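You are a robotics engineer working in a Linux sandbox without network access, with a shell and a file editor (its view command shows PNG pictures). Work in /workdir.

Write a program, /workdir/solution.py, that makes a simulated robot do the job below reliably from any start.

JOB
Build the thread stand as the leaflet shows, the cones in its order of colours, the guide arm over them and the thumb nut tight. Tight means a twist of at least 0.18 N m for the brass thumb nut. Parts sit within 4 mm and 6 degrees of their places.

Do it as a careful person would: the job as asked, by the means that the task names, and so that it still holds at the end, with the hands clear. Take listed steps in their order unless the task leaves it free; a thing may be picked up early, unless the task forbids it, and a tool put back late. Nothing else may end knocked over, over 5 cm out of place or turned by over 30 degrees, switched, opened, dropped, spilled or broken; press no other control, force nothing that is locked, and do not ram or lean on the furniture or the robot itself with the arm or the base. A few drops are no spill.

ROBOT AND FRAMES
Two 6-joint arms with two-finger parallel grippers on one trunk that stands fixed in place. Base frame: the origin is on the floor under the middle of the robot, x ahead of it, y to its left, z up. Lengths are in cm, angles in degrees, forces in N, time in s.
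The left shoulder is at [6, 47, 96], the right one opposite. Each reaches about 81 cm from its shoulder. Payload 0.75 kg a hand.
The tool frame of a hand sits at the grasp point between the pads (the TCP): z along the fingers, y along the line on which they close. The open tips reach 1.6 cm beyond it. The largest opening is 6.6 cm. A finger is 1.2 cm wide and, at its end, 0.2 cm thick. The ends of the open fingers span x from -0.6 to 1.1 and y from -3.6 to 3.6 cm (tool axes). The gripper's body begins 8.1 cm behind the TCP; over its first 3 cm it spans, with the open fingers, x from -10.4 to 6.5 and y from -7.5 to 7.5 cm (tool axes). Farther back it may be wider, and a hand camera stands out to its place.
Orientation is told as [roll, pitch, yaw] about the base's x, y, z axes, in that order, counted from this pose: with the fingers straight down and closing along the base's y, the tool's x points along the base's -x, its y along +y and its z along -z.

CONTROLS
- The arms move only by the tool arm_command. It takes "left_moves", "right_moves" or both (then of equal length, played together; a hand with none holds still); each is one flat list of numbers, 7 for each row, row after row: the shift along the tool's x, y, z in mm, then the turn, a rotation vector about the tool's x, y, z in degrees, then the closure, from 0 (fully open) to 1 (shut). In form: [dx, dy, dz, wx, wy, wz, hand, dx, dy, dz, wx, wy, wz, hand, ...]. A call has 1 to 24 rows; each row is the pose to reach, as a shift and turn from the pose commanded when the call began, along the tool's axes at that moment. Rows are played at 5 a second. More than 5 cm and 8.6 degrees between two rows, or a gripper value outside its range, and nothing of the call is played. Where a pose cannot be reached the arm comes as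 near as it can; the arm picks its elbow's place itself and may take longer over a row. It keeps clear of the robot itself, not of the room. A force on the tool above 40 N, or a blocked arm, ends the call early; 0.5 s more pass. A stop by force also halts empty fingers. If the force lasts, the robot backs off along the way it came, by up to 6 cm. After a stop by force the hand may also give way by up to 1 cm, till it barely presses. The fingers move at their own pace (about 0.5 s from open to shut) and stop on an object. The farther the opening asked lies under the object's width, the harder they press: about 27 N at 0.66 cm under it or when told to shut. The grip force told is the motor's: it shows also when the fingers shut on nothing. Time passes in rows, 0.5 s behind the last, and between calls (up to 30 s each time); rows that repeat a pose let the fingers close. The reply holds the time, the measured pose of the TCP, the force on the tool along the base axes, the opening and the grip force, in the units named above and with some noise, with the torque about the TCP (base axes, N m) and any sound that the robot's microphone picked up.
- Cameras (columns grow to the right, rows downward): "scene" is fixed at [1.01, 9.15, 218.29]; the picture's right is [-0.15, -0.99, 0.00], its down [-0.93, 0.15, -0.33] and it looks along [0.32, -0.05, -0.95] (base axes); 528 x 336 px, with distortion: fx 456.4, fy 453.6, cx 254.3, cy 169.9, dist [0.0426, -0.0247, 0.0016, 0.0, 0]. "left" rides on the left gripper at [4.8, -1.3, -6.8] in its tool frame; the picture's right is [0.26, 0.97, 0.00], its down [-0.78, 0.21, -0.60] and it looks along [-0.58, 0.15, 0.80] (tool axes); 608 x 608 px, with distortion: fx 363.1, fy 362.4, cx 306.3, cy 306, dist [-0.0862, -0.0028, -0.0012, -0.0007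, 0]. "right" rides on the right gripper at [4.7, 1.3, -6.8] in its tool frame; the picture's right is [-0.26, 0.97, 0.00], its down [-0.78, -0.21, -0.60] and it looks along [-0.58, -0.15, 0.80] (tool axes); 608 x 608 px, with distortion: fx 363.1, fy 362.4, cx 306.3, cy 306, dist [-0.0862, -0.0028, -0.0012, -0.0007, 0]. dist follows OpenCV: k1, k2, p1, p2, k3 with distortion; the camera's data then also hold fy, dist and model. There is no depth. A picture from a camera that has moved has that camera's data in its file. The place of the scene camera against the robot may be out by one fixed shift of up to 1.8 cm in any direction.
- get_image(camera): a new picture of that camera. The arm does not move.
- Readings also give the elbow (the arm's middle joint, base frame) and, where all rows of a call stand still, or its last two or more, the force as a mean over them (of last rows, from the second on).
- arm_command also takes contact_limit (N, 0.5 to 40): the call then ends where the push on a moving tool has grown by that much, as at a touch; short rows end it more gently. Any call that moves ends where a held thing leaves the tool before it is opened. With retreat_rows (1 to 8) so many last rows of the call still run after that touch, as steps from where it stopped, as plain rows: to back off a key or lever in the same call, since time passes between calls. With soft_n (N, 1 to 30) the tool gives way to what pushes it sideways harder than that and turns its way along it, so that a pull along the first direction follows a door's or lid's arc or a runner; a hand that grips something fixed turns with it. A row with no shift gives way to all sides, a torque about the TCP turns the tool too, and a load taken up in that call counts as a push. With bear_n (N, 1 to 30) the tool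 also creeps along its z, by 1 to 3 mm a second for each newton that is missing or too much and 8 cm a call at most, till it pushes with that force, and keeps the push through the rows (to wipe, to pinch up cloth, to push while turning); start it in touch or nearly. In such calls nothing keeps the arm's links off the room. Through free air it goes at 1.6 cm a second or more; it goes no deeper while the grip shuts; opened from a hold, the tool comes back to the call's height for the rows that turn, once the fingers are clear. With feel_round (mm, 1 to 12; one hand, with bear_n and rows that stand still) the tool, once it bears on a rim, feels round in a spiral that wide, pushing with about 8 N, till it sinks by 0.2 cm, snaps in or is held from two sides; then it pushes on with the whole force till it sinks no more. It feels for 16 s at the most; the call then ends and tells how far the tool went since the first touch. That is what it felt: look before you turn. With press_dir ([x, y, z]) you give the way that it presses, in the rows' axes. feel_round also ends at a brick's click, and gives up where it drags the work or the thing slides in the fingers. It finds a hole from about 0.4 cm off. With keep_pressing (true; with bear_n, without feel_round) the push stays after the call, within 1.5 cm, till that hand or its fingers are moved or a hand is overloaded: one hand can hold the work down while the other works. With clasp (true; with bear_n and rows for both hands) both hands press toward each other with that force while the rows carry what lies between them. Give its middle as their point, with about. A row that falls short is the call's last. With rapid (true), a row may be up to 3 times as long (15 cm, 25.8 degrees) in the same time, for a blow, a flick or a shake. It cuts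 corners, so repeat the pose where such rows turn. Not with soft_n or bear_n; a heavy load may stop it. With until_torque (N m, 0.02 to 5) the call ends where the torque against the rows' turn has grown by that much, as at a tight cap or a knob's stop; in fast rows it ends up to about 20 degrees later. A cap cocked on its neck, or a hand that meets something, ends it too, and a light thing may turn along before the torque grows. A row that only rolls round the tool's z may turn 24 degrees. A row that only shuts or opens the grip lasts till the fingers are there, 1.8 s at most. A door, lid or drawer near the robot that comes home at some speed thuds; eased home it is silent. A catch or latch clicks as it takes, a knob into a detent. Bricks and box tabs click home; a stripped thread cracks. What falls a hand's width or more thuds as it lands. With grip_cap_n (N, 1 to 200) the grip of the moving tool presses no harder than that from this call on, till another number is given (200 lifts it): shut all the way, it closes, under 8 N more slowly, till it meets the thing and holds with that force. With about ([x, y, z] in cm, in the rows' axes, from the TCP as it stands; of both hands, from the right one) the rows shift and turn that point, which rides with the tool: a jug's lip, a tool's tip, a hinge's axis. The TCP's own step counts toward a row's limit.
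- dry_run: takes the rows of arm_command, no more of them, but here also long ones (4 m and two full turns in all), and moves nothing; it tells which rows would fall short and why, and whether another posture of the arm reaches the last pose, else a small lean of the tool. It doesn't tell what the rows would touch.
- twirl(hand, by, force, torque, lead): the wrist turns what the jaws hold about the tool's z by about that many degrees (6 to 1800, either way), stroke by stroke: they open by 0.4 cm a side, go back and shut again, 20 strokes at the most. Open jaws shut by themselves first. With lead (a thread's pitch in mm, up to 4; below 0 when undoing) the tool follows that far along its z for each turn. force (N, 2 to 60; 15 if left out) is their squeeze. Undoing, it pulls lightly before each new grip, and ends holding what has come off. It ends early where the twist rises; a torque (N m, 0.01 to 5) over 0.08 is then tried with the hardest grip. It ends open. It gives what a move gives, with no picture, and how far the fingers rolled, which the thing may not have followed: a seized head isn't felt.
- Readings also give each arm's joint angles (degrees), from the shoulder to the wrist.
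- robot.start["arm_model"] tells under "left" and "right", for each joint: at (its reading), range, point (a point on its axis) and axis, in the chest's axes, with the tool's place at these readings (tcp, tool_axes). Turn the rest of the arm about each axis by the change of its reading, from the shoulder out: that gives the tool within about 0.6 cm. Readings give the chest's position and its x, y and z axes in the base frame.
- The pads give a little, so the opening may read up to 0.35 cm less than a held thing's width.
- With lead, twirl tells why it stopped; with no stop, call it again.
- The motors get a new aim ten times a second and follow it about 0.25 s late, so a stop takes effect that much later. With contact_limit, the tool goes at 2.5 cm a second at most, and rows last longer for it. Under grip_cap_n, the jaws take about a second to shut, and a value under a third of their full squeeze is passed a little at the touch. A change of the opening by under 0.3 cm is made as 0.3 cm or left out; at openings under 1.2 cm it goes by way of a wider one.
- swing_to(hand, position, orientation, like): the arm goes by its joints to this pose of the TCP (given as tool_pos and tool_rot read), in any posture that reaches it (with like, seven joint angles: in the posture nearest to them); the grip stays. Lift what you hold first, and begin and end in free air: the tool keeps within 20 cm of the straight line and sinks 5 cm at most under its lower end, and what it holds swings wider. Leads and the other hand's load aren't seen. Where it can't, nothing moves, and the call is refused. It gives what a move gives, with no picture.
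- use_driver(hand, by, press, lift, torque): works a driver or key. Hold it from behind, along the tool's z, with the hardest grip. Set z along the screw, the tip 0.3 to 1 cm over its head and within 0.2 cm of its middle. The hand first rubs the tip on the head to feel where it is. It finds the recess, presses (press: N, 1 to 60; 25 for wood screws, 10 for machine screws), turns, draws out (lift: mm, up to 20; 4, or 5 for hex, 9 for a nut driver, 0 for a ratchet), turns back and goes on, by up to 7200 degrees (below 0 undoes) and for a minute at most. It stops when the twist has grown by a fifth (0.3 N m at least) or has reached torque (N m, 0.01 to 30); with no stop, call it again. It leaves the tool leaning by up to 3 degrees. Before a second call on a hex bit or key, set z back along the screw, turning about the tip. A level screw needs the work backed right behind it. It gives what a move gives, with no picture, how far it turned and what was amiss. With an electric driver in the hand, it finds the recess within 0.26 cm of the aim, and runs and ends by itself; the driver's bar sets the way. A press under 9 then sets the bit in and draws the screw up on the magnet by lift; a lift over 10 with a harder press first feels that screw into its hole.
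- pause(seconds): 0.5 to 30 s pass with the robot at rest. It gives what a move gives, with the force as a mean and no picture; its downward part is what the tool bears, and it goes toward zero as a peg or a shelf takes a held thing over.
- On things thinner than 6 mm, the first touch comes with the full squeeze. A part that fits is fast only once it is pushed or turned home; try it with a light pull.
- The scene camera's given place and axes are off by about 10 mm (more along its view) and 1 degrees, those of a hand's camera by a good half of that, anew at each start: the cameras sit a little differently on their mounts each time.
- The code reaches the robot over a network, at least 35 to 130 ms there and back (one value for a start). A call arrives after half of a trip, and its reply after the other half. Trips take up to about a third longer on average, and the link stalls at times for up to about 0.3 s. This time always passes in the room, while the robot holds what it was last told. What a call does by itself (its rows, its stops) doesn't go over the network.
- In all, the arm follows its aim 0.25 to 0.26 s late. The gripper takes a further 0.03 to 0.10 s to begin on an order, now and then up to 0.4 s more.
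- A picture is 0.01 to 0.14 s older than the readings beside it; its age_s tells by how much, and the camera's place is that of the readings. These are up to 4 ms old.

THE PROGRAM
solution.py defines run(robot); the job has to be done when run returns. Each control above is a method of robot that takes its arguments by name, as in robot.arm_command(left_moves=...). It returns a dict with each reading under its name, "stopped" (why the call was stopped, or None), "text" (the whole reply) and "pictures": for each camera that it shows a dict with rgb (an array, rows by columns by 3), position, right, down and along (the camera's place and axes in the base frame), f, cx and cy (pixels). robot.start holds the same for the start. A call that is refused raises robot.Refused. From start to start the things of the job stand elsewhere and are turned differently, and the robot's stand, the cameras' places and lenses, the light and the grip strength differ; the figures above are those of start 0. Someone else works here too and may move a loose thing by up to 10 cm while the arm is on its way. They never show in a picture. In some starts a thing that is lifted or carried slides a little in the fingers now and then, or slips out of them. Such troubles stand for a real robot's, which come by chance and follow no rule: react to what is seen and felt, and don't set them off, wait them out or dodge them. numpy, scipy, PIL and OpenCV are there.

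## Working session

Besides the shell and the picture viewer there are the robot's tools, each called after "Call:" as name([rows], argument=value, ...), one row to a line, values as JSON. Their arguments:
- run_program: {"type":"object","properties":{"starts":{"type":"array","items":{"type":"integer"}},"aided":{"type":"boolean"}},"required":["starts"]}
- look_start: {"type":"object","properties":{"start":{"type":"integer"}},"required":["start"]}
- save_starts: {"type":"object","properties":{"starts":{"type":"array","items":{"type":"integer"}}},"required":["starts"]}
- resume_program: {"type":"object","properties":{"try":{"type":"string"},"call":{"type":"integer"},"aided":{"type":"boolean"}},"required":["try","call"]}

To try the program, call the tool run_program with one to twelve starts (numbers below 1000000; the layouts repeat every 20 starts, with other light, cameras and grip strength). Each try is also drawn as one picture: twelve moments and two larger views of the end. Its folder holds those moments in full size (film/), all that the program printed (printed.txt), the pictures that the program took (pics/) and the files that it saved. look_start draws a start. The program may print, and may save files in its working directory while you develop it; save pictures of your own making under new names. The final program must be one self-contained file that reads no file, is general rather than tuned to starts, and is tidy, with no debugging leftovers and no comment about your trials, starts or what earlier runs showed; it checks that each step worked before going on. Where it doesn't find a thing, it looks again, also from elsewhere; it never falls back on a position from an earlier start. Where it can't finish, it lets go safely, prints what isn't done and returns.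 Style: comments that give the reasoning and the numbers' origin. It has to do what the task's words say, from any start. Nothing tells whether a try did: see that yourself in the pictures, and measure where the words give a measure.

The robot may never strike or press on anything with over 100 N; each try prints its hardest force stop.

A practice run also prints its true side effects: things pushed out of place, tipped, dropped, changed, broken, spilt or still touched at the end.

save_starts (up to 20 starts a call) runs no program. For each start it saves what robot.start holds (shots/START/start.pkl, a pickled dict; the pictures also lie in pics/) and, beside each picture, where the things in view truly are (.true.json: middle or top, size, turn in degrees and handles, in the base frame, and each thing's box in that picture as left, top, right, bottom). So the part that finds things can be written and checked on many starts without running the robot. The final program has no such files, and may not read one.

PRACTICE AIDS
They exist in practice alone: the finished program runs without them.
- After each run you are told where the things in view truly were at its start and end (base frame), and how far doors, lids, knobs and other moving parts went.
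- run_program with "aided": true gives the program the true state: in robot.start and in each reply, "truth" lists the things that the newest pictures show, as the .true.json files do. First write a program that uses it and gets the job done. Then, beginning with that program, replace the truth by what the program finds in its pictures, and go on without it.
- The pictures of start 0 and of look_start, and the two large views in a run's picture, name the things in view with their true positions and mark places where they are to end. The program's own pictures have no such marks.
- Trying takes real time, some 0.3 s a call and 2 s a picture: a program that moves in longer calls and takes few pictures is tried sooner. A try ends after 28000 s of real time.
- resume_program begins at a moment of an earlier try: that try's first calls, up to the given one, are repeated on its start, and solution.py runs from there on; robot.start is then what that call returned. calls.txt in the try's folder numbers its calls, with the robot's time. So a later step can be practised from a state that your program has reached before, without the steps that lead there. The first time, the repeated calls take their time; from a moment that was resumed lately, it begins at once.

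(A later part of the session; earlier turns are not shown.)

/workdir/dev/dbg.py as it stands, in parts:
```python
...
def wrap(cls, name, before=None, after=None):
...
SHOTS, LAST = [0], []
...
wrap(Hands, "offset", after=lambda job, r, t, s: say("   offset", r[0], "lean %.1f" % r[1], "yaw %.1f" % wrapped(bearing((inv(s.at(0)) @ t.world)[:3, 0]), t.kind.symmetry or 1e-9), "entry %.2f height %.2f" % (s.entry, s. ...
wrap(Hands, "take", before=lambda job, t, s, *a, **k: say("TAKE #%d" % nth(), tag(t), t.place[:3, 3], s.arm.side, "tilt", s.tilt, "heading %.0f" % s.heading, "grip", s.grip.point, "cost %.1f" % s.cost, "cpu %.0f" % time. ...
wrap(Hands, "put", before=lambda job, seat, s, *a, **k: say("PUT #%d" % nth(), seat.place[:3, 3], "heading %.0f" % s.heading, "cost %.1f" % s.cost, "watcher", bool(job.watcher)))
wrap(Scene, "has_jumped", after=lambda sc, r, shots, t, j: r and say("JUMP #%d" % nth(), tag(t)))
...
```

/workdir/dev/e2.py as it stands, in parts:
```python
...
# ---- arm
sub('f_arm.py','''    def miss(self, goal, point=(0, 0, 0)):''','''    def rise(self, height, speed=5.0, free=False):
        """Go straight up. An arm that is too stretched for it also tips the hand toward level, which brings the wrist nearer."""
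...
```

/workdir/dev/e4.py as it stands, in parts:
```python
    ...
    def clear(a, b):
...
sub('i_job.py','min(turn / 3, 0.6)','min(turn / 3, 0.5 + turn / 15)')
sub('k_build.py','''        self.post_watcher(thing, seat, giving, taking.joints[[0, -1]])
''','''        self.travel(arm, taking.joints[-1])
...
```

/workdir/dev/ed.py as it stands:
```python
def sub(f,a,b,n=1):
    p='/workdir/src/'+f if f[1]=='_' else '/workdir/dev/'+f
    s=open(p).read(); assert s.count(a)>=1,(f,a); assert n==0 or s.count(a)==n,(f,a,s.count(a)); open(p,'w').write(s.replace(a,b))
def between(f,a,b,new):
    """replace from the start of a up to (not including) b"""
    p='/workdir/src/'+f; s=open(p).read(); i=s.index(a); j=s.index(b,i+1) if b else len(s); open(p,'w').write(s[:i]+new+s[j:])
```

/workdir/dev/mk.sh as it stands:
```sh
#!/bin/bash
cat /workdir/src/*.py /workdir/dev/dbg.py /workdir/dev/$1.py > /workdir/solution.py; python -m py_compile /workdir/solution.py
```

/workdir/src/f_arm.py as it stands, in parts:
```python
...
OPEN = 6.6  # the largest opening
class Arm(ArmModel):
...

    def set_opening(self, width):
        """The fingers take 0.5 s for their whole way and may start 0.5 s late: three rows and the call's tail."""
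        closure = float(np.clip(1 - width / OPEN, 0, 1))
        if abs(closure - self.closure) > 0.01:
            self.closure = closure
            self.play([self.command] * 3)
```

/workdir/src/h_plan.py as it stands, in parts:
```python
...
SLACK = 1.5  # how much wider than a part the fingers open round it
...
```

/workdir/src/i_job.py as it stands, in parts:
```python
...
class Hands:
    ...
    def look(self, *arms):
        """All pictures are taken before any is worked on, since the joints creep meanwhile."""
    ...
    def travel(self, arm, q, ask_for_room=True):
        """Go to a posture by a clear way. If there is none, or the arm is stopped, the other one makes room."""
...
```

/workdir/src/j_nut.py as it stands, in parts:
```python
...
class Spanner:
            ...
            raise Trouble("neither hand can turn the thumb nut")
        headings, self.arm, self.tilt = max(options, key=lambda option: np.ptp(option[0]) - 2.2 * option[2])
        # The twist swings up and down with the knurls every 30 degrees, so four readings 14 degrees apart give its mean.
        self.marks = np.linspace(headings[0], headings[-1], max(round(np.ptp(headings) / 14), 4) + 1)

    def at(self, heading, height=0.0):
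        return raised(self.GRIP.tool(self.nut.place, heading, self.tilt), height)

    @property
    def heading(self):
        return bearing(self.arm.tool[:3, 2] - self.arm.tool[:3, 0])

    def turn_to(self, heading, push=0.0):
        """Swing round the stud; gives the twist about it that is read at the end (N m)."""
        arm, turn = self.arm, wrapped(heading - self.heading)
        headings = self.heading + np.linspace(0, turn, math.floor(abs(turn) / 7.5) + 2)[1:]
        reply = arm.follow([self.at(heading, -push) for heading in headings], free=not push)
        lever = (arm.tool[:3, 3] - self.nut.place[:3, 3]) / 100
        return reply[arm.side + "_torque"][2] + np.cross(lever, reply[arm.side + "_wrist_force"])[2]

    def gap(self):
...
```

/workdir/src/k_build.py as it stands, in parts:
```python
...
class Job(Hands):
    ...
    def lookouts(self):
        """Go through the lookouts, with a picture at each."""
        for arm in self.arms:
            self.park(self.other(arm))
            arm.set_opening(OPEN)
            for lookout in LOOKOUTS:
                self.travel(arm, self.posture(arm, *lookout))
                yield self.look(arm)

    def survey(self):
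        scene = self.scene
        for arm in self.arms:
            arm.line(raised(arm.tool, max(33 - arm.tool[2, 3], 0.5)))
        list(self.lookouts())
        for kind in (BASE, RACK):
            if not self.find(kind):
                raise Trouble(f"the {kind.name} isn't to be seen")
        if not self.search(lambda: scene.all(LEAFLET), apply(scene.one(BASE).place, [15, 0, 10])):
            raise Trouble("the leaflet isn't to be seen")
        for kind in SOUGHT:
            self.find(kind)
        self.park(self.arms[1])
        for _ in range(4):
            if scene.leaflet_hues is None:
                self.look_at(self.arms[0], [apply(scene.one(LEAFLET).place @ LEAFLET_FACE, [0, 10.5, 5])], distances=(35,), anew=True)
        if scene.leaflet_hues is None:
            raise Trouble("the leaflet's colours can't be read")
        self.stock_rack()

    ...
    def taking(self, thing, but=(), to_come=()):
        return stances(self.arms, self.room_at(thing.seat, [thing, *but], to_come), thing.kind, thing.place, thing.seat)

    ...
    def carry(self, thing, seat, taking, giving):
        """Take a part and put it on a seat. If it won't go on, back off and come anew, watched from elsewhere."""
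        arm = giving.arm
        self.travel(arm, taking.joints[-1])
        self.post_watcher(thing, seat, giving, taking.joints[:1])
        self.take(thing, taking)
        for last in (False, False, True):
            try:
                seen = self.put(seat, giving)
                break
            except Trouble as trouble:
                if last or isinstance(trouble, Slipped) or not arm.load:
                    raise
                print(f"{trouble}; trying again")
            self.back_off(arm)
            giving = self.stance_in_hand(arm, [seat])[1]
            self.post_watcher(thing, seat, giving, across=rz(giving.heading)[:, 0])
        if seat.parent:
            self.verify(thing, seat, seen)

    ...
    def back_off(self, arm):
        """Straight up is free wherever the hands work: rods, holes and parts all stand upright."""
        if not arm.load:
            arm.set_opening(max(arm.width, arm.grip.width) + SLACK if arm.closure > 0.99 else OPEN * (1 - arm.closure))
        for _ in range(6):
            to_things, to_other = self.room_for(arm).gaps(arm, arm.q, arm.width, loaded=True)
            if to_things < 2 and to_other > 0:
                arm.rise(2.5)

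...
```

```bash
cd /workdir/dev; python - <<'EOF'
from ed import *
sub('k_build.py','''        self.travel(arm, taking.joints[-1])
''','''        arm.set_opening(min(arm.opening, taking.grip.width + SLACK))
        self.travel(arm, taking.joints[-1])
''')
sub('k_build.py','if arm.closure > 0.99 else OPEN * (1 - arm.closure))','if arm.closure > 0.99 else arm.opening)')
sub('f_arm.py','''    def set_opening(self, width):''','''    @property
    def opening(self):
        return OPEN * (1 - self.closure)

    def set_opening(self, width):''')
EOF
cd ../runs; for d in 017_* 027_*; do echo $d $(stat -c %y $d/o001.jpg $d/dbg.txt | cut -c12-19) $(tail -1 $d/dbg.txt | cut -c1-60); done; du -sh /workdir/runs; df -h /workdir | tail -1; free -g | head -2
```

```text
017_start41 06:41:29 07:21:21 END calls 1195 pics 363 cpu 390
017_start42 06:41:06 07:05:38 END calls 700 pics 287 cpu 312
017_start44 06:41:23 06:42:39 o11 r
017_start47 06:41:29 07:09:36 END calls 745 pics 284 cpu 329
017_start48 06:41:08 07:16:14 END calls 844 pics 330 cpu 348
017_start50 06:41:09 07:11:15 END calls 861 pics 339 cpu 357
017_start51 06:41:20 06:50:33 END calls 126 pics 55 cpu 106
017_start53 06:41:01 07:43:49 END calls 1897 pics 835 cpu 706
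027_start44 12:31:10 12:51:43 END calls 913 pics 282 cpu 248
027_start53 12:31:10 12:55:18 END calls 1043 pics 374 cpu 324
4.7G	/workdir/runs
/dev/vda        252G  6.3G   75G   8% /
               total        used        free      shared  buff/cache   available
Mem:               3           0           3           0           0           3
```

```bash
cd /workdir/dev; python - <<'EOF'
from ed import *
sub('k_build.py','''        list(self.lookouts())
''','''        for _ in self.lookouts():
            pass
''')
sub('k_build.py','''                yield self.look(arm)
''','''                self.look(arm)
                yield lookout
''')
sub('dbg.py','''"cpu %.0f" % time.process_time())
class _P''','''"cpu %.0f" % time.process_time(), "rss", __import__("resource").getrusage(0).ru_maxrss // 1024)
wrap(Hands, "look", before=lambda job, *a: [sh.view.maps.clear() for sh, n in LAST])
class _P''')
EOF
./mk.sh m0; cat > sm.sh <<'EOF'
#!/bin/bash
# summary of a batch: troubles and counts
for d in /workdir/runs/$1_*; do f=$d/dbg.txt; echo "== $(basename $d) stirs $(grep -c '  STIR' $f) lineups $(grep -c '  LINEUP' $f) takes $(grep -c '^TAKE' $f) jumps $(grep -c '^JUMP' $f) refused $(grep -c '^REFUSED' $f) $(tail -1 $f | cut -c1-60)"; grep -E "^(STOPPED|LOSE|MOVED|CRASH|SOUND)" $f | cut -c1-150 | head -${2:-6}; done
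EOF
chmod +x sm.sh; rm -rf ../runs/00[3-9]_* ../runs/01[0-6]_*
```

```text
(no output)
```

Call:
run_program(starts=[100,103,105,106,112,114,115,116,118,119], aided=true)

```text
start 100: the program ran to its end; ended at 1543 s after 1114 calls; force stops 0; side effects: none; picture: runs/028_start100/film.png
truly, at the start (base frame, cm): spindle middle [60.0, -20.0, 79.3], turned -90.0 degrees; cone dish middle [42.0, 20.7, 74.8], turned -111.0 degrees; tapered sleeve middle [40.0, 11.0, 75.6], turned 34.0 degrees; overlock cone middle [53.8, 30.5, 79.0], turned 179.0 degrees; spindle middle [60.0, -24.5, 79.3], turned -90.0 degrees; cone dish middle [52.2, 22.1, 74.8], turned 146.0 degrees; tapered sleeve middle [39.1, -9.7, 75.6], turned 115.0 degrees; overlock cone middle [69.3, 30.7, 79.0], turned 25.0 degrees; spindle middle [60.0, -29.0, 79.3], turned -90.0 degrees; cone dish middle [60.9, 20.5, 74.8], turned -90.0 degrees; tapered sleeve middle [45.4, 0.5, 75.6], turned 5.0 degrees; overlock cone middle [46.1, 32.0, 79.0], turned -91.0 degrees; square mast middle [60.0, -34.5, 85.6], turned -90.0 degrees; thread guide arm middle [45.7, -25.4, 74.9], turned -53.0 degrees; brass thumb nut middle [46.0, -9.4, 74.7], turned 38.0 degrees; thread stand leaflet middle [74.7, 4.0, 87.3], turned -90.0 degrees
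truly, at the end (base frame, cm): cone dish middle [54.5, 9.5, 78.0], turned -111.0 degrees; overlock cone middle [54.5, 9.7, 82.5], turned 161.0 degrees; cone dish middle [54.5, -9.6, 78.0], turned 59.0 degrees; overlock cone middle [54.6, -0.1, 82.5], turned -4.0 degrees; cone dish middle [54.6, 0.0, 78.0], turned -157.0 degrees; overlock cone middle [54.4, -9.6, 82.5], turned -119.0 degrees; square mast middle [60.4, 0.0, 86.0], turned -90.0 degrees; thread guide arm middle [57.5, 0.1, 94.9], turned -91.0 degrees; brass thumb nut middle [60.2, 0.0, 96.5], turned 2.0 degrees
truly, parts that move: light switch rocker turns from -7 (shut) to 7 (open) degrees: 7 at the start, 7 to 7 on the way, 7 at the end
#264 the dish can't be made out in the right hand; trying again
#501 the fingers shut to 1.0 cm on the mast
#1105 the thumb nut holds a twist of 0.22 N m
#1112 the thread stand is built

start 103: the program ran to its end; ended at 1662 s after 1167 calls; force stops 0; side effects: none; picture: runs/028_start103/film.png
truly, at the start (base frame, cm): spindle middle [60.0, -20.0, 79.3], turned -90.0 degrees; cone dish middle [37.1, 10.9, 74.8], turned 164.0 degrees; tapered sleeve middle [46.4, 5.0, 75.6], turned -175.0 degrees; overlock cone middle [54.6, 36.5, 79.0], turned -105.0 degrees; spindle middle [60.0, -24.5, 79.3], turned -90.0 degrees; cone dish middle [43.6, 20.8, 74.8], turned 179.0 degrees; tapered sleeve middle [38.1, 0.0, 75.6], turned -109.0 degrees; overlock cone middle [76.9, 24.5, 79.0], turned 128.0 degrees; spindle middle [60.0, -29.0, 79.3], turned -90.0 degrees; cone dish middle [66.5, 20.4, 74.8], turned -73.0 degrees; tapered sleeve middle [46.2, -4.0, 75.6], turned 45.0 degrees; overlock cone middle [41.5, 30.8, 79.0], turned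 89.0 degrees; square mast middle [60.0, -34.5, 85.6], turned -90.0 degrees; thread guide arm middle [48.4, -34.2, 74.9], turned -73.0 degrees; brass thumb nut middle [51.1, 17.7, 74.7], turned -170.0 degrees
truly, at the end (base frame, cm): cone dish middle [54.5, -9.5, 78.0], turned 147.0 degrees; overlock cone middle [54.4, 9.4, 82.5], turned -131.0 degrees; cone dish middle [54.5, 9.5, 78.0], turned 167.0 degrees; overlock cone middle [54.6, 0.0, 82.5], turned 126.0 degrees; cone dish middle [54.6, 0.0, 78.0], turned -93.0 degrees; overlock cone middle [54.4, -9.3, 82.5], turned 88.0 degrees; square mast middle [60.4, 0.0, 86.0], turned -90.0 degrees; thread guide arm middle [57.6, 0.1, 94.9], turned -92.0 degrees; brass thumb nut middle [60.3, 0.0, 96.5], turned 167.0 degrees
truly, parts that move: light switch rocker turns from -7 (shut) to 7 (open) degrees: 7 at the start, 7 to 7 on the way, 7 at the end
#220 the dish isn't where it was
#539 the fingers shut to 1.0 cm on the mast
#1078 the fingers shut to 0.0 cm on the thumb nut
#1156 the thumb nut holds a twist of 0.26 N m
#1165 the thread stand is built

start 105: the program ran to its end; ended at 1450 s after 1032 calls; force stops 0; side effects: none; picture: runs/028_start105/film.png
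truly, at the start (base frame, cm): spindle middle [50.0, -15.0, 79.3], turned -90.0 degrees; cone dish middle [29.7, 16.6, 74.8], turned 21.0 degrees; tapered sleeve middle [29.7, -0.8, 75.6], turned 111.0 degrees; overlock cone middle [41.8, 35.5, 79.0], turned -167.0 degrees; spindle middle [50.0, -19.5, 79.3], turned -90.0 degrees; cone dish middle [32.8, 27.9, 74.8], turned -18.0 degrees; tapered sleeve middle [35.5, 9.1, 75.6], turned 74.0 degrees; overlock cone middle [61.3, 36.0, 79.0], turned -81.0 degrees; spindle middle [50.0, -24.0, 79.3], turned -90.0 degrees; cone dish middle [46.2, 26.4, 74.8], turned -71.0 degrees; tapered sleeve middle [29.6, 8.0, 75.6], turned 112.0 degrees; overlock cone middle [31.4, 37.1, 79.0], turned -2.0 degrees; square mast middle [50.0, -29.5, 85.6], turned -90.0 degrees; thread guide arm middle [34.5, -19.1, 74.9], turned 27.0 degrees; brass thumb nut middle [51.1, -7.9, 74.7], turned 66.0 degrees; thread stand leaflet middle [64.7, 9.0, 87.3], turned -90.0 degrees
truly, at the end (base frame, cm): cone dish middle [44.5, -4.5, 78.0], turned 0.0 degrees; overlock cone middle [44.6, 14.7, 82.5], turned 172.0 degrees; cone dish middle [44.6, 14.5, 78.0], turned -20.0 degrees; overlock cone middle [44.5, 5.1, 82.5], turned -105.0 degrees; cone dish middle [44.5, 4.9, 78.0], turned -92.0 degrees; overlock cone middle [44.6, -4.5, 82.5], turned 54.0 degrees; square mast middle [50.4, 5.0, 86.0], turned 89.0 degrees; thread guide arm middle [47.6, 5.0, 94.9], turned -91.0 degrees; brass thumb nut middle [50.3, 5.0, 96.5], turned 140.0 degrees
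truly, parts that move: light switch rocker turns from -7 (shut) to 7 (open) degrees: 7 at the start, 7 to 7 on the way, 7 at the end
#573 the right arm can't follow the path; trying again
#576 the right arm can't set the guide arm down as it holds it
#1024 the thumb nut holds a twist of 0.21 N m
#1031 the thread stand is built

start 106: the program ran to its end; ended at 1453 s after 996 calls; force stops 0; side effects: none; picture: runs/028_start106/film.png
truly, at the start (base frame, cm): spindle middle [55.0, -15.0, 79.3], turned -90.0 degrees; cone dish middle [35.4, 23.9, 74.8], turned -97.0 degrees; tapered sleeve middle [35.3, -7.1, 75.6], turned -22.0 degrees; overlock cone middle [51.1, 35.5, 79.0], turned 16.0 degrees; spindle middle [55.0, -19.5, 79.3], turned -90.0 degrees; cone dish middle [49.5, 26.1, 74.8], turned -88.0 degrees; tapered sleeve middle [37.2, -0.2, 75.6], turned -96.0 degrees; overlock cone middle [70.3, 32.4, 79.0], turned -118.0 degrees; spindle middle [55.0, -24.0, 79.3], turned -90.0 degrees; cone dish middle [35.7, 14.4, 74.8], turned -179.0 degrees; tapered sleeve middle [49.2, -28.8, 75.6], turned -34.0 degrees; overlock cone middle [40.3, 36.2, 79.0], turned 156.0 degrees; square mast middle [55.0, -29.5, 85.6], turned -90.0 degrees; thread guide arm middle [69.1, -31.5, 74.9], turned 94.0 degrees; brass thumb nut middle [43.0, -37.1, 74.7], turned 25.0 degrees
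truly, at the end (base frame, cm): cone dish middle [49.5, 14.5, 78.0], turned -102.0 degrees; overlock cone middle [49.6, 14.6, 82.5], turned -6.0 degrees; cone dish middle [49.5, -4.4, 78.0], turned -153.0 degrees; overlock cone middle [49.7, 5.1, 82.5], turned -136.0 degrees; cone dish middle [49.5, 5.0, 78.0], turned -172.0 degrees; overlock cone middle [49.6, -4.3, 82.5], turned 148.0 degrees; square mast middle [55.4, 5.1, 86.0], turned -90.0 degrees; thread guide arm middle [52.5, 5.4, 94.9], turned -96.0 degrees; brass thumb nut middle [55.2, 5.1, 96.5], turned -7.0 degrees
truly, parts that move: light switch rocker turns from -7 (shut) to 7 (open) degrees: 7 at the start, 7 to 7 on the way, 7 at the end
#536 no clear way for the right arm; trying again
#986 the thumb nut holds a twist of 0.26 N m
#995 the thread stand is built

start 112: the program ran to its end; ended at 1353 s after 956 calls; force stops 0; side effects: none; picture: runs/028_start112/film.png
truly, at the start (base frame, cm): spindle middle [55.0, -20.0, 79.3], turned -90.0 degrees; cone dish middle [37.3, 20.0, 74.8], turned 33.0 degrees; tapered sleeve middle [41.0, -10.6, 75.6], turned -104.0 degrees; overlock cone middle [58.7, 30.8, 79.0], turned -77.0 degrees; spindle middle [55.0, -24.5, 79.3], turned -90.0 degrees; cone dish middle [46.2, 20.8, 74.8], turned -93.0 degrees; tapered sleeve middle [32.7, -1.8, 75.6], turned -14.0 degrees; overlock cone middle [39.9, 8.9, 79.0], turned -177.0 degrees; spindle middle [55.0, -29.0, 79.3], turned -90.0 degrees; cone dish middle [55.4, 22.7, 74.8], turned -96.0 degrees; tapered sleeve middle [63.5, -23.1, 75.6], turned -122.0 degrees; overlock cone middle [35.8, 30.1, 79.0], turned -96.0 degrees; square mast middle [55.0, -34.5, 85.6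], turned -90.0 degrees; thread guide arm middle [37.3, -25.8, 74.9], turned -100.0 degrees; brass thumb nut middle [42.1, -1.8, 74.7], turned -6.0 degrees; thread stand leaflet middle [69.7, 4.0, 87.3], turned -90.0 degrees
truly, at the end (base frame, cm): cone dish middle [49.5, 9.5, 78.0], turned 29.0 degrees; overlock cone middle [49.5, 9.6, 82.5], turned -101.0 degrees; cone dish middle [49.5, 0.0, 78.0], turned -111.0 degrees; overlock cone middle [49.5, 0.1, 82.5], turned -176.0 degrees; cone dish middle [49.6, -9.5, 78.0], turned -97.0 degrees; overlock cone middle [49.7, -9.6, 82.5], turned -94.0 degrees; square mast middle [55.4, 0.0, 86.0], turned -91.0 degrees; thread guide arm middle [52.7, 0.1, 94.9], turned -92.0 degrees; brass thumb nut middle [55.4, 0.0, 96.5], turned -87.0 degrees
#463 the fingers shut to 1.0 cm on the mast
#476 the fingers shut to 1.0 cm on the mast
#949 the thumb nut holds a twist of 0.31 N m
#956 the thread stand is built

start 114: the program ran to its end; ended at 1291 s after 922 calls; force stops 0; side effects: none; picture: runs/028_start114/film.png
truly, at the start (base frame, cm): spindle middle [50.0, -15.0, 79.3], turned -90.0 degrees; cone dish middle [29.4, 16.6, 74.8], turned 91.0 degrees; tapered sleeve middle [31.4, 7.7, 75.6], turned 132.0 degrees; overlock cone middle [37.7, 17.0, 79.0], turned 99.0 degrees; spindle middle [50.0, -19.5, 79.3], turned -90.0 degrees; cone dish middle [41.6, 27.0, 74.8], turned -93.0 degrees; tapered sleeve middle [32.7, -0.3, 75.6], turned -67.0 degrees; overlock cone middle [45.8, 35.5, 79.0], turned -102.0 degrees; spindle middle [50.0, -24.0, 79.3], turned -90.0 degrees; cone dish middle [49.8, 26.2, 74.8], turned -94.0 degrees; tapered sleeve middle [29.1, 23.3, 75.6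], turned -108.0 degrees; overlock cone middle [34.2, 30.3, 79.0], turned 0.0 degrees; square mast middle [50.0, -29.5, 85.6], turned -90.0 degrees; thread guide arm middle [35.6, -33.6, 74.9], turned 64.0 degrees; brass thumb nut middle [33.2, -5.7, 74.7], turned -2.0 degrees; thread stand leaflet middle [64.7, 9.0, 87.3], turned -90.0 degrees
truly, at the end (base frame, cm): cone dish middle [44.5, -4.5, 78.0], turned 59.0 degrees; overlock cone middle [44.5, 14.5, 82.5], turned 103.0 degrees; cone dish middle [44.5, 14.5, 78.0], turned -57.0 degrees; overlock cone middle [44.4, 4.9, 82.5], turned -134.0 degrees; cone dish middle [44.5, 5.0, 78.0], turned -115.0 degrees; overlock cone middle [44.4, -4.4, 82.5], turned -51.0 degrees; square mast middle [50.5, 5.0, 86.0], turned 1.0 degrees; thread guide arm middle [47.7, 5.0, 94.9], turned -89.0 degrees; brass thumb nut middle [50.4, 5.0, 96.5], turned 1.0 degrees
#915 the thumb nut holds a twist of 0.19 N m
#922 the thread stand is built

start 115: the program ran to its end; ended at 1217 s after 907 calls; force stops 0; side effects: none; picture: runs/028_start115/film.png
truly, at the start (base frame, cm): spindle middle [55.0, -30.0, 79.3], turned -90.0 degrees; cone dish middle [35.1, 11.4, 74.8], turned -86.0 degrees; tapered sleeve middle [47.4, 20.2, 75.6], turned 80.0 degrees; overlock cone middle [68.7, 25.0, 79.0], turned 49.0 degrees; spindle middle [55.0, -34.5, 79.3], turned -90.0 degrees; cone dish middle [47.4, 12.6, 74.8], turned -103.0 degrees; tapered sleeve middle [39.9, 0.0, 75.6], turned -153.0 degrees; overlock cone middle [59.6, 21.8, 79.0], turned -87.0 degrees; spindle middle [55.0, -39.0, 79.3], turned -90.0 degrees; cone dish middle [55.6, 14.1, 74.8], turned -92.0 degrees; tapered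 sleeve middle [38.8, -14.4, 75.6], turned 178.0 degrees; overlock cone middle [37.1, 20.2, 79.0], turned -153.0 degrees; square mast middle [55.0, -44.5, 85.6], turned -90.0 degrees; thread guide arm middle [45.5, -40.4, 74.9], turned -85.0 degrees; brass thumb nut middle [35.6, -29.5, 74.7], turned 99.0 degrees; thread stand leaflet middle [69.7, -6.0, 87.3], turned -90.0 degrees
truly, at the end (base frame, cm): cone dish middle [49.6, -19.4, 78.0], turned -119.0 degrees; overlock cone middle [49.6, -0.3, 82.5], turned 21.0 degrees; cone dish middle [49.5, -10.1, 78.0], turned -168.0 degrees; overlock cone middle [49.6, -10.1, 82.5], turned -90.0 degrees; cone dish middle [49.6, -0.5, 78.0], turned -131.0 degrees; overlock cone middle [49.6, -19.4, 82.5], turned -161.0 degrees; square mast middle [55.4, -10.0, 86.0], turned -90.0 degrees; thread guide arm middle [52.5, -10.0, 94.9], turned -91.0 degrees; brass thumb nut middle [55.3, -10.0, 96.5], turned -163.0 degrees
#899 the thumb nut holds a twist of 0.22 N m
#907 the thread stand is built

start 116: the program ran to its end; ended at 1252 s after 872 calls; force stops 0; side effects: none; picture: runs/028_start116/film.png
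truly, at the start (base frame, cm): spindle middle [50.0, -15.0, 79.3], turned -90.0 degrees; cone dish middle [30.9, 28.1, 74.8], turned -106.0 degrees; tapered sleeve middle [30.1, 13.7, 75.6], turned -57.0 degrees; overlock cone middle [44.8, 35.9, 79.0], turned -150.0 degrees; spindle middle [50.0, -19.5, 79.3], turned -90.0 degrees; cone dish middle [40.8, 23.4, 74.8], turned -117.0 degrees; tapered sleeve middle [35.2, -11.0, 75.6], turned 148.0 degrees; overlock cone middle [63.1, 35.5, 79.0], turned -78.0 degrees; spindle middle [50.0, -24.0, 79.3], turned -90.0 degrees; cone dish middle [50.4, 26.7, 74.8], turned -87.0 degrees; tapered sleeve middle [38.0, 3.6, 75.6], turned -26.0 degrees; overlock cone middle [35.6, 39.2, 79.0], turned 152.0 degrees; square mast middle [50.0, -29.5, 85.6], turned -90.0 degrees; thread guide arm middle [37.9, -28.8, 74.9], turned 100.0 degrees; brass thumb nut middle [33.5, -3.2, 74.7], turned -99.0 degrees; thread stand leaflet middle [64.7, 9.0, 87.3], turned -90.0 degrees
truly, at the end (base frame, cm): cone dish middle [44.5, 14.5, 78.0], turned -108.0 degrees; overlock cone middle [44.6, 14.6, 82.5], turned -174.0 degrees; cone dish middle [44.6, -4.5, 78.0], turned -164.0 degrees; overlock cone middle [44.5, 4.9, 82.5], turned -86.0 degrees; cone dish middle [44.5, 4.9, 78.0], turned -98.0 degrees; overlock cone middle [44.5, -4.4, 82.5], turned 77.0 degrees; square mast middle [50.4, 5.0, 86.0], turned 0.0 degrees; thread guide arm middle [47.6, 5.3, 94.9], turned -96.0 degrees; brass thumb nut middle [50.3, 5.0, 96.5], turned -141.0 degrees
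truly, parts that move: light switch rocker turns from -7 (shut) to 7 (open) degrees: 7 at the start, 7 to 7 on the way, 7 at the end
#865 the thumb nut holds a twist of 0.25 N m
#872 the thread stand is built

start 118: the program ran to its end; ended at 1344 s after 911 calls; force stops 0; side effects: none; picture: runs/028_start118/film.png
truly, at the start (base frame, cm): spindle middle [50.0, -20.0, 79.3], turned -90.0 degrees; cone dish middle [28.6, 18.6, 74.8], turned 35.0 degrees; tapered sleeve middle [30.9, 10.2, 75.6], turned 146.0 degrees; overlock cone middle [39.9, 35.0, 79.0], turned 114.0 degrees; spindle middle [50.0, -24.5, 79.3], turned -90.0 degrees; cone dish middle [37.9, 19.0, 74.8], turned 8.0 degrees; tapered sleeve middle [32.2, 3.0, 75.6], turned -148.0 degrees; overlock cone middle [48.3, 30.7, 79.0], turned -81.0 degrees; spindle middle [50.0, -29.0, 79.3], turned -90.0 degrees; cone dish middle [49.5, 18.7, 74.8], turned -90.0 degrees; tapered sleeve middle [57.7, -27.2, 75.6], turned -173.0 degrees; overlock cone middle [30.9, 29.9, 79.0], turned -157.0 degrees; square mast middle [50.0, -34.5, 85.6], turned -90.0 degrees; thread guide arm middle [37.5, -34.5, 74.9], turned 53.0 degrees; brass thumb nut middle [35.0, -4.2, 74.7], turned -124.0 degrees; thread stand leaflet middle [64.7, 4.0, 87.3], turned -90.0 degrees
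truly, at the end (base frame, cm): cone dish middle [44.6, -9.6, 78.0], turned -16.0 degrees; overlock cone middle [44.6, 9.5, 82.5], turned 90.0 degrees; cone dish middle [44.5, 9.5, 78.0], turned 6.0 degrees; overlock cone middle [44.7, 0.0, 82.5], turned -110.0 degrees; cone dish middle [44.6, 0.0, 78.0], turned -108.0 degrees; overlock cone middle [44.5, -9.5, 82.5], turned 157.0 degrees; square mast middle [50.4, 0.0, 86.0], turned 0.0 degrees; thread guide arm middle [47.5, 0.1, 94.9], turned -92.0 degrees; brass thumb nut middle [50.3, 0.0, 96.5], turned -124.0 degrees
#904 the thumb nut holds a twist of 0.32 N m
#911 the thread stand is built

start 119: the program ran to its end; ended at 1255 s after 914 calls; force stops 0; side effects: none; picture: runs/028_start119/film.png
truly, at the start (base frame, cm): spindle middle [55.0, -15.0, 79.3], turned -90.0 degrees; cone dish middle [39.5, 8.1, 74.8], turned -24.0 degrees; tapered sleeve middle [33.6, 22.1, 75.6], turned -118.0 degrees; overlock cone middle [49.5, 36.0, 79.0], turned 76.0 degrees; spindle middle [55.0, -19.5, 79.3], turned -90.0 degrees; cone dish middle [43.4, 26.1, 74.8], turned 159.0 degrees; tapered sleeve middle [38.7, -4.4, 75.6], turned -86.0 degrees; overlock cone middle [59.5, 35.6, 79.0], turned -104.0 degrees; spindle middle [55.0, -24.0, 79.3], turned -90.0 degrees; cone dish middle [53.2, 27.1, 74.8], turned -103.0 degrees; tapered sleeve middle [34.3, -14.9, 75.6], turned 170.0 degrees; overlock cone middle [36.3, 37.2, 79.0], turned 173.0 degrees; square mast middle [55.0, -29.5, 85.6], turned -90.0 degrees; thread guide arm middle [45.0, -27.5, 74.9], turned -85.0 degrees; brass thumb nut middle [36.4, -21.4, 74.7], turned 123.0 degrees
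truly, at the end (base frame, cm): cone dish middle [49.5, -4.6, 78.0], turned -38.0 degrees; overlock cone middle [49.6, 14.6, 82.5], turned 53.0 degrees; cone dish middle [49.5, 4.9, 78.0], turned 146.0 degrees; overlock cone middle [49.5, 4.9, 82.5], turned -136.0 degrees; cone dish middle [49.5, 14.5, 78.0], turned -117.0 degrees; overlock cone middle [49.4, -4.4, 82.5], turned 117.0 degrees; square mast middle [55.4, 5.0, 86.0], turned -90.0 degrees; thread guide arm middle [52.6, 5.1, 94.9], turned -91.0 degrees; brass thumb nut middle [55.3, 5.0, 96.5], turned 113.0 degrees
#905 the thumb nut holds a twist of 0.26 N m
#913 the thread stand is built
```

```bash
cd /workdir; ls; wc -l src/*.py; ls runs | tail -30; cat dev/sm.sh; cat dev/mk.sh
```

```text
__pycache__
dev
layouts.txt
pics
runs
shots
solution.py
src
start0
v
   197 src/a_geometry.py
   206 src/b_shapes.py
   210 src/c_vision.py
   187 src/d_belief.py
   323 src/e_scene.py
   193 src/f_arm.py
   154 src/g_room.py
   126 src/h_plan.py
   321 src/i_job.py
   101 src/j_nut.py
   371 src/k_build.py
  2389 total
017_start47
017_start48
017_start50
017_start51
017_start53
018_start41
019_start41
019_start42
020_start41
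020_start42
021_start41
022_start41
023_start41
023_start9
024_start53
025_start53
026_start53
026_start60
027_start44
027_start53
028_start100
028_start103
028_start105
028_start106
028_start112
028_start114
028_start115
028_start116
028_start118
028_start119
#!/bin/bash
# summary of a batch: troubles and counts
for d in /workdir/runs/$1_*; do f=$d/dbg.txt; echo "== $(basename $d) stirs $(grep -c '  STIR' $f) lineups $(grep -c '  LINEUP' $f) takes $(grep -c '^TAKE' $f) jumps $(grep -c '^JUMP' $f) refused $(grep -c '^REFUSED' $f) $(tail -1 $f | cut -c1-60)"; grep -E "^(STOPPED|LOSE|MOVED|CRASH|SOUND)" $f | cut -c1-150 | head -${2:-6}; done
#!/bin/bash
cat /workdir/src/*.py /workdir/dev/dbg.py /workdir/dev/$1.py > /workdir/solution.py; python -m py_compile /workdir/solution.py
```

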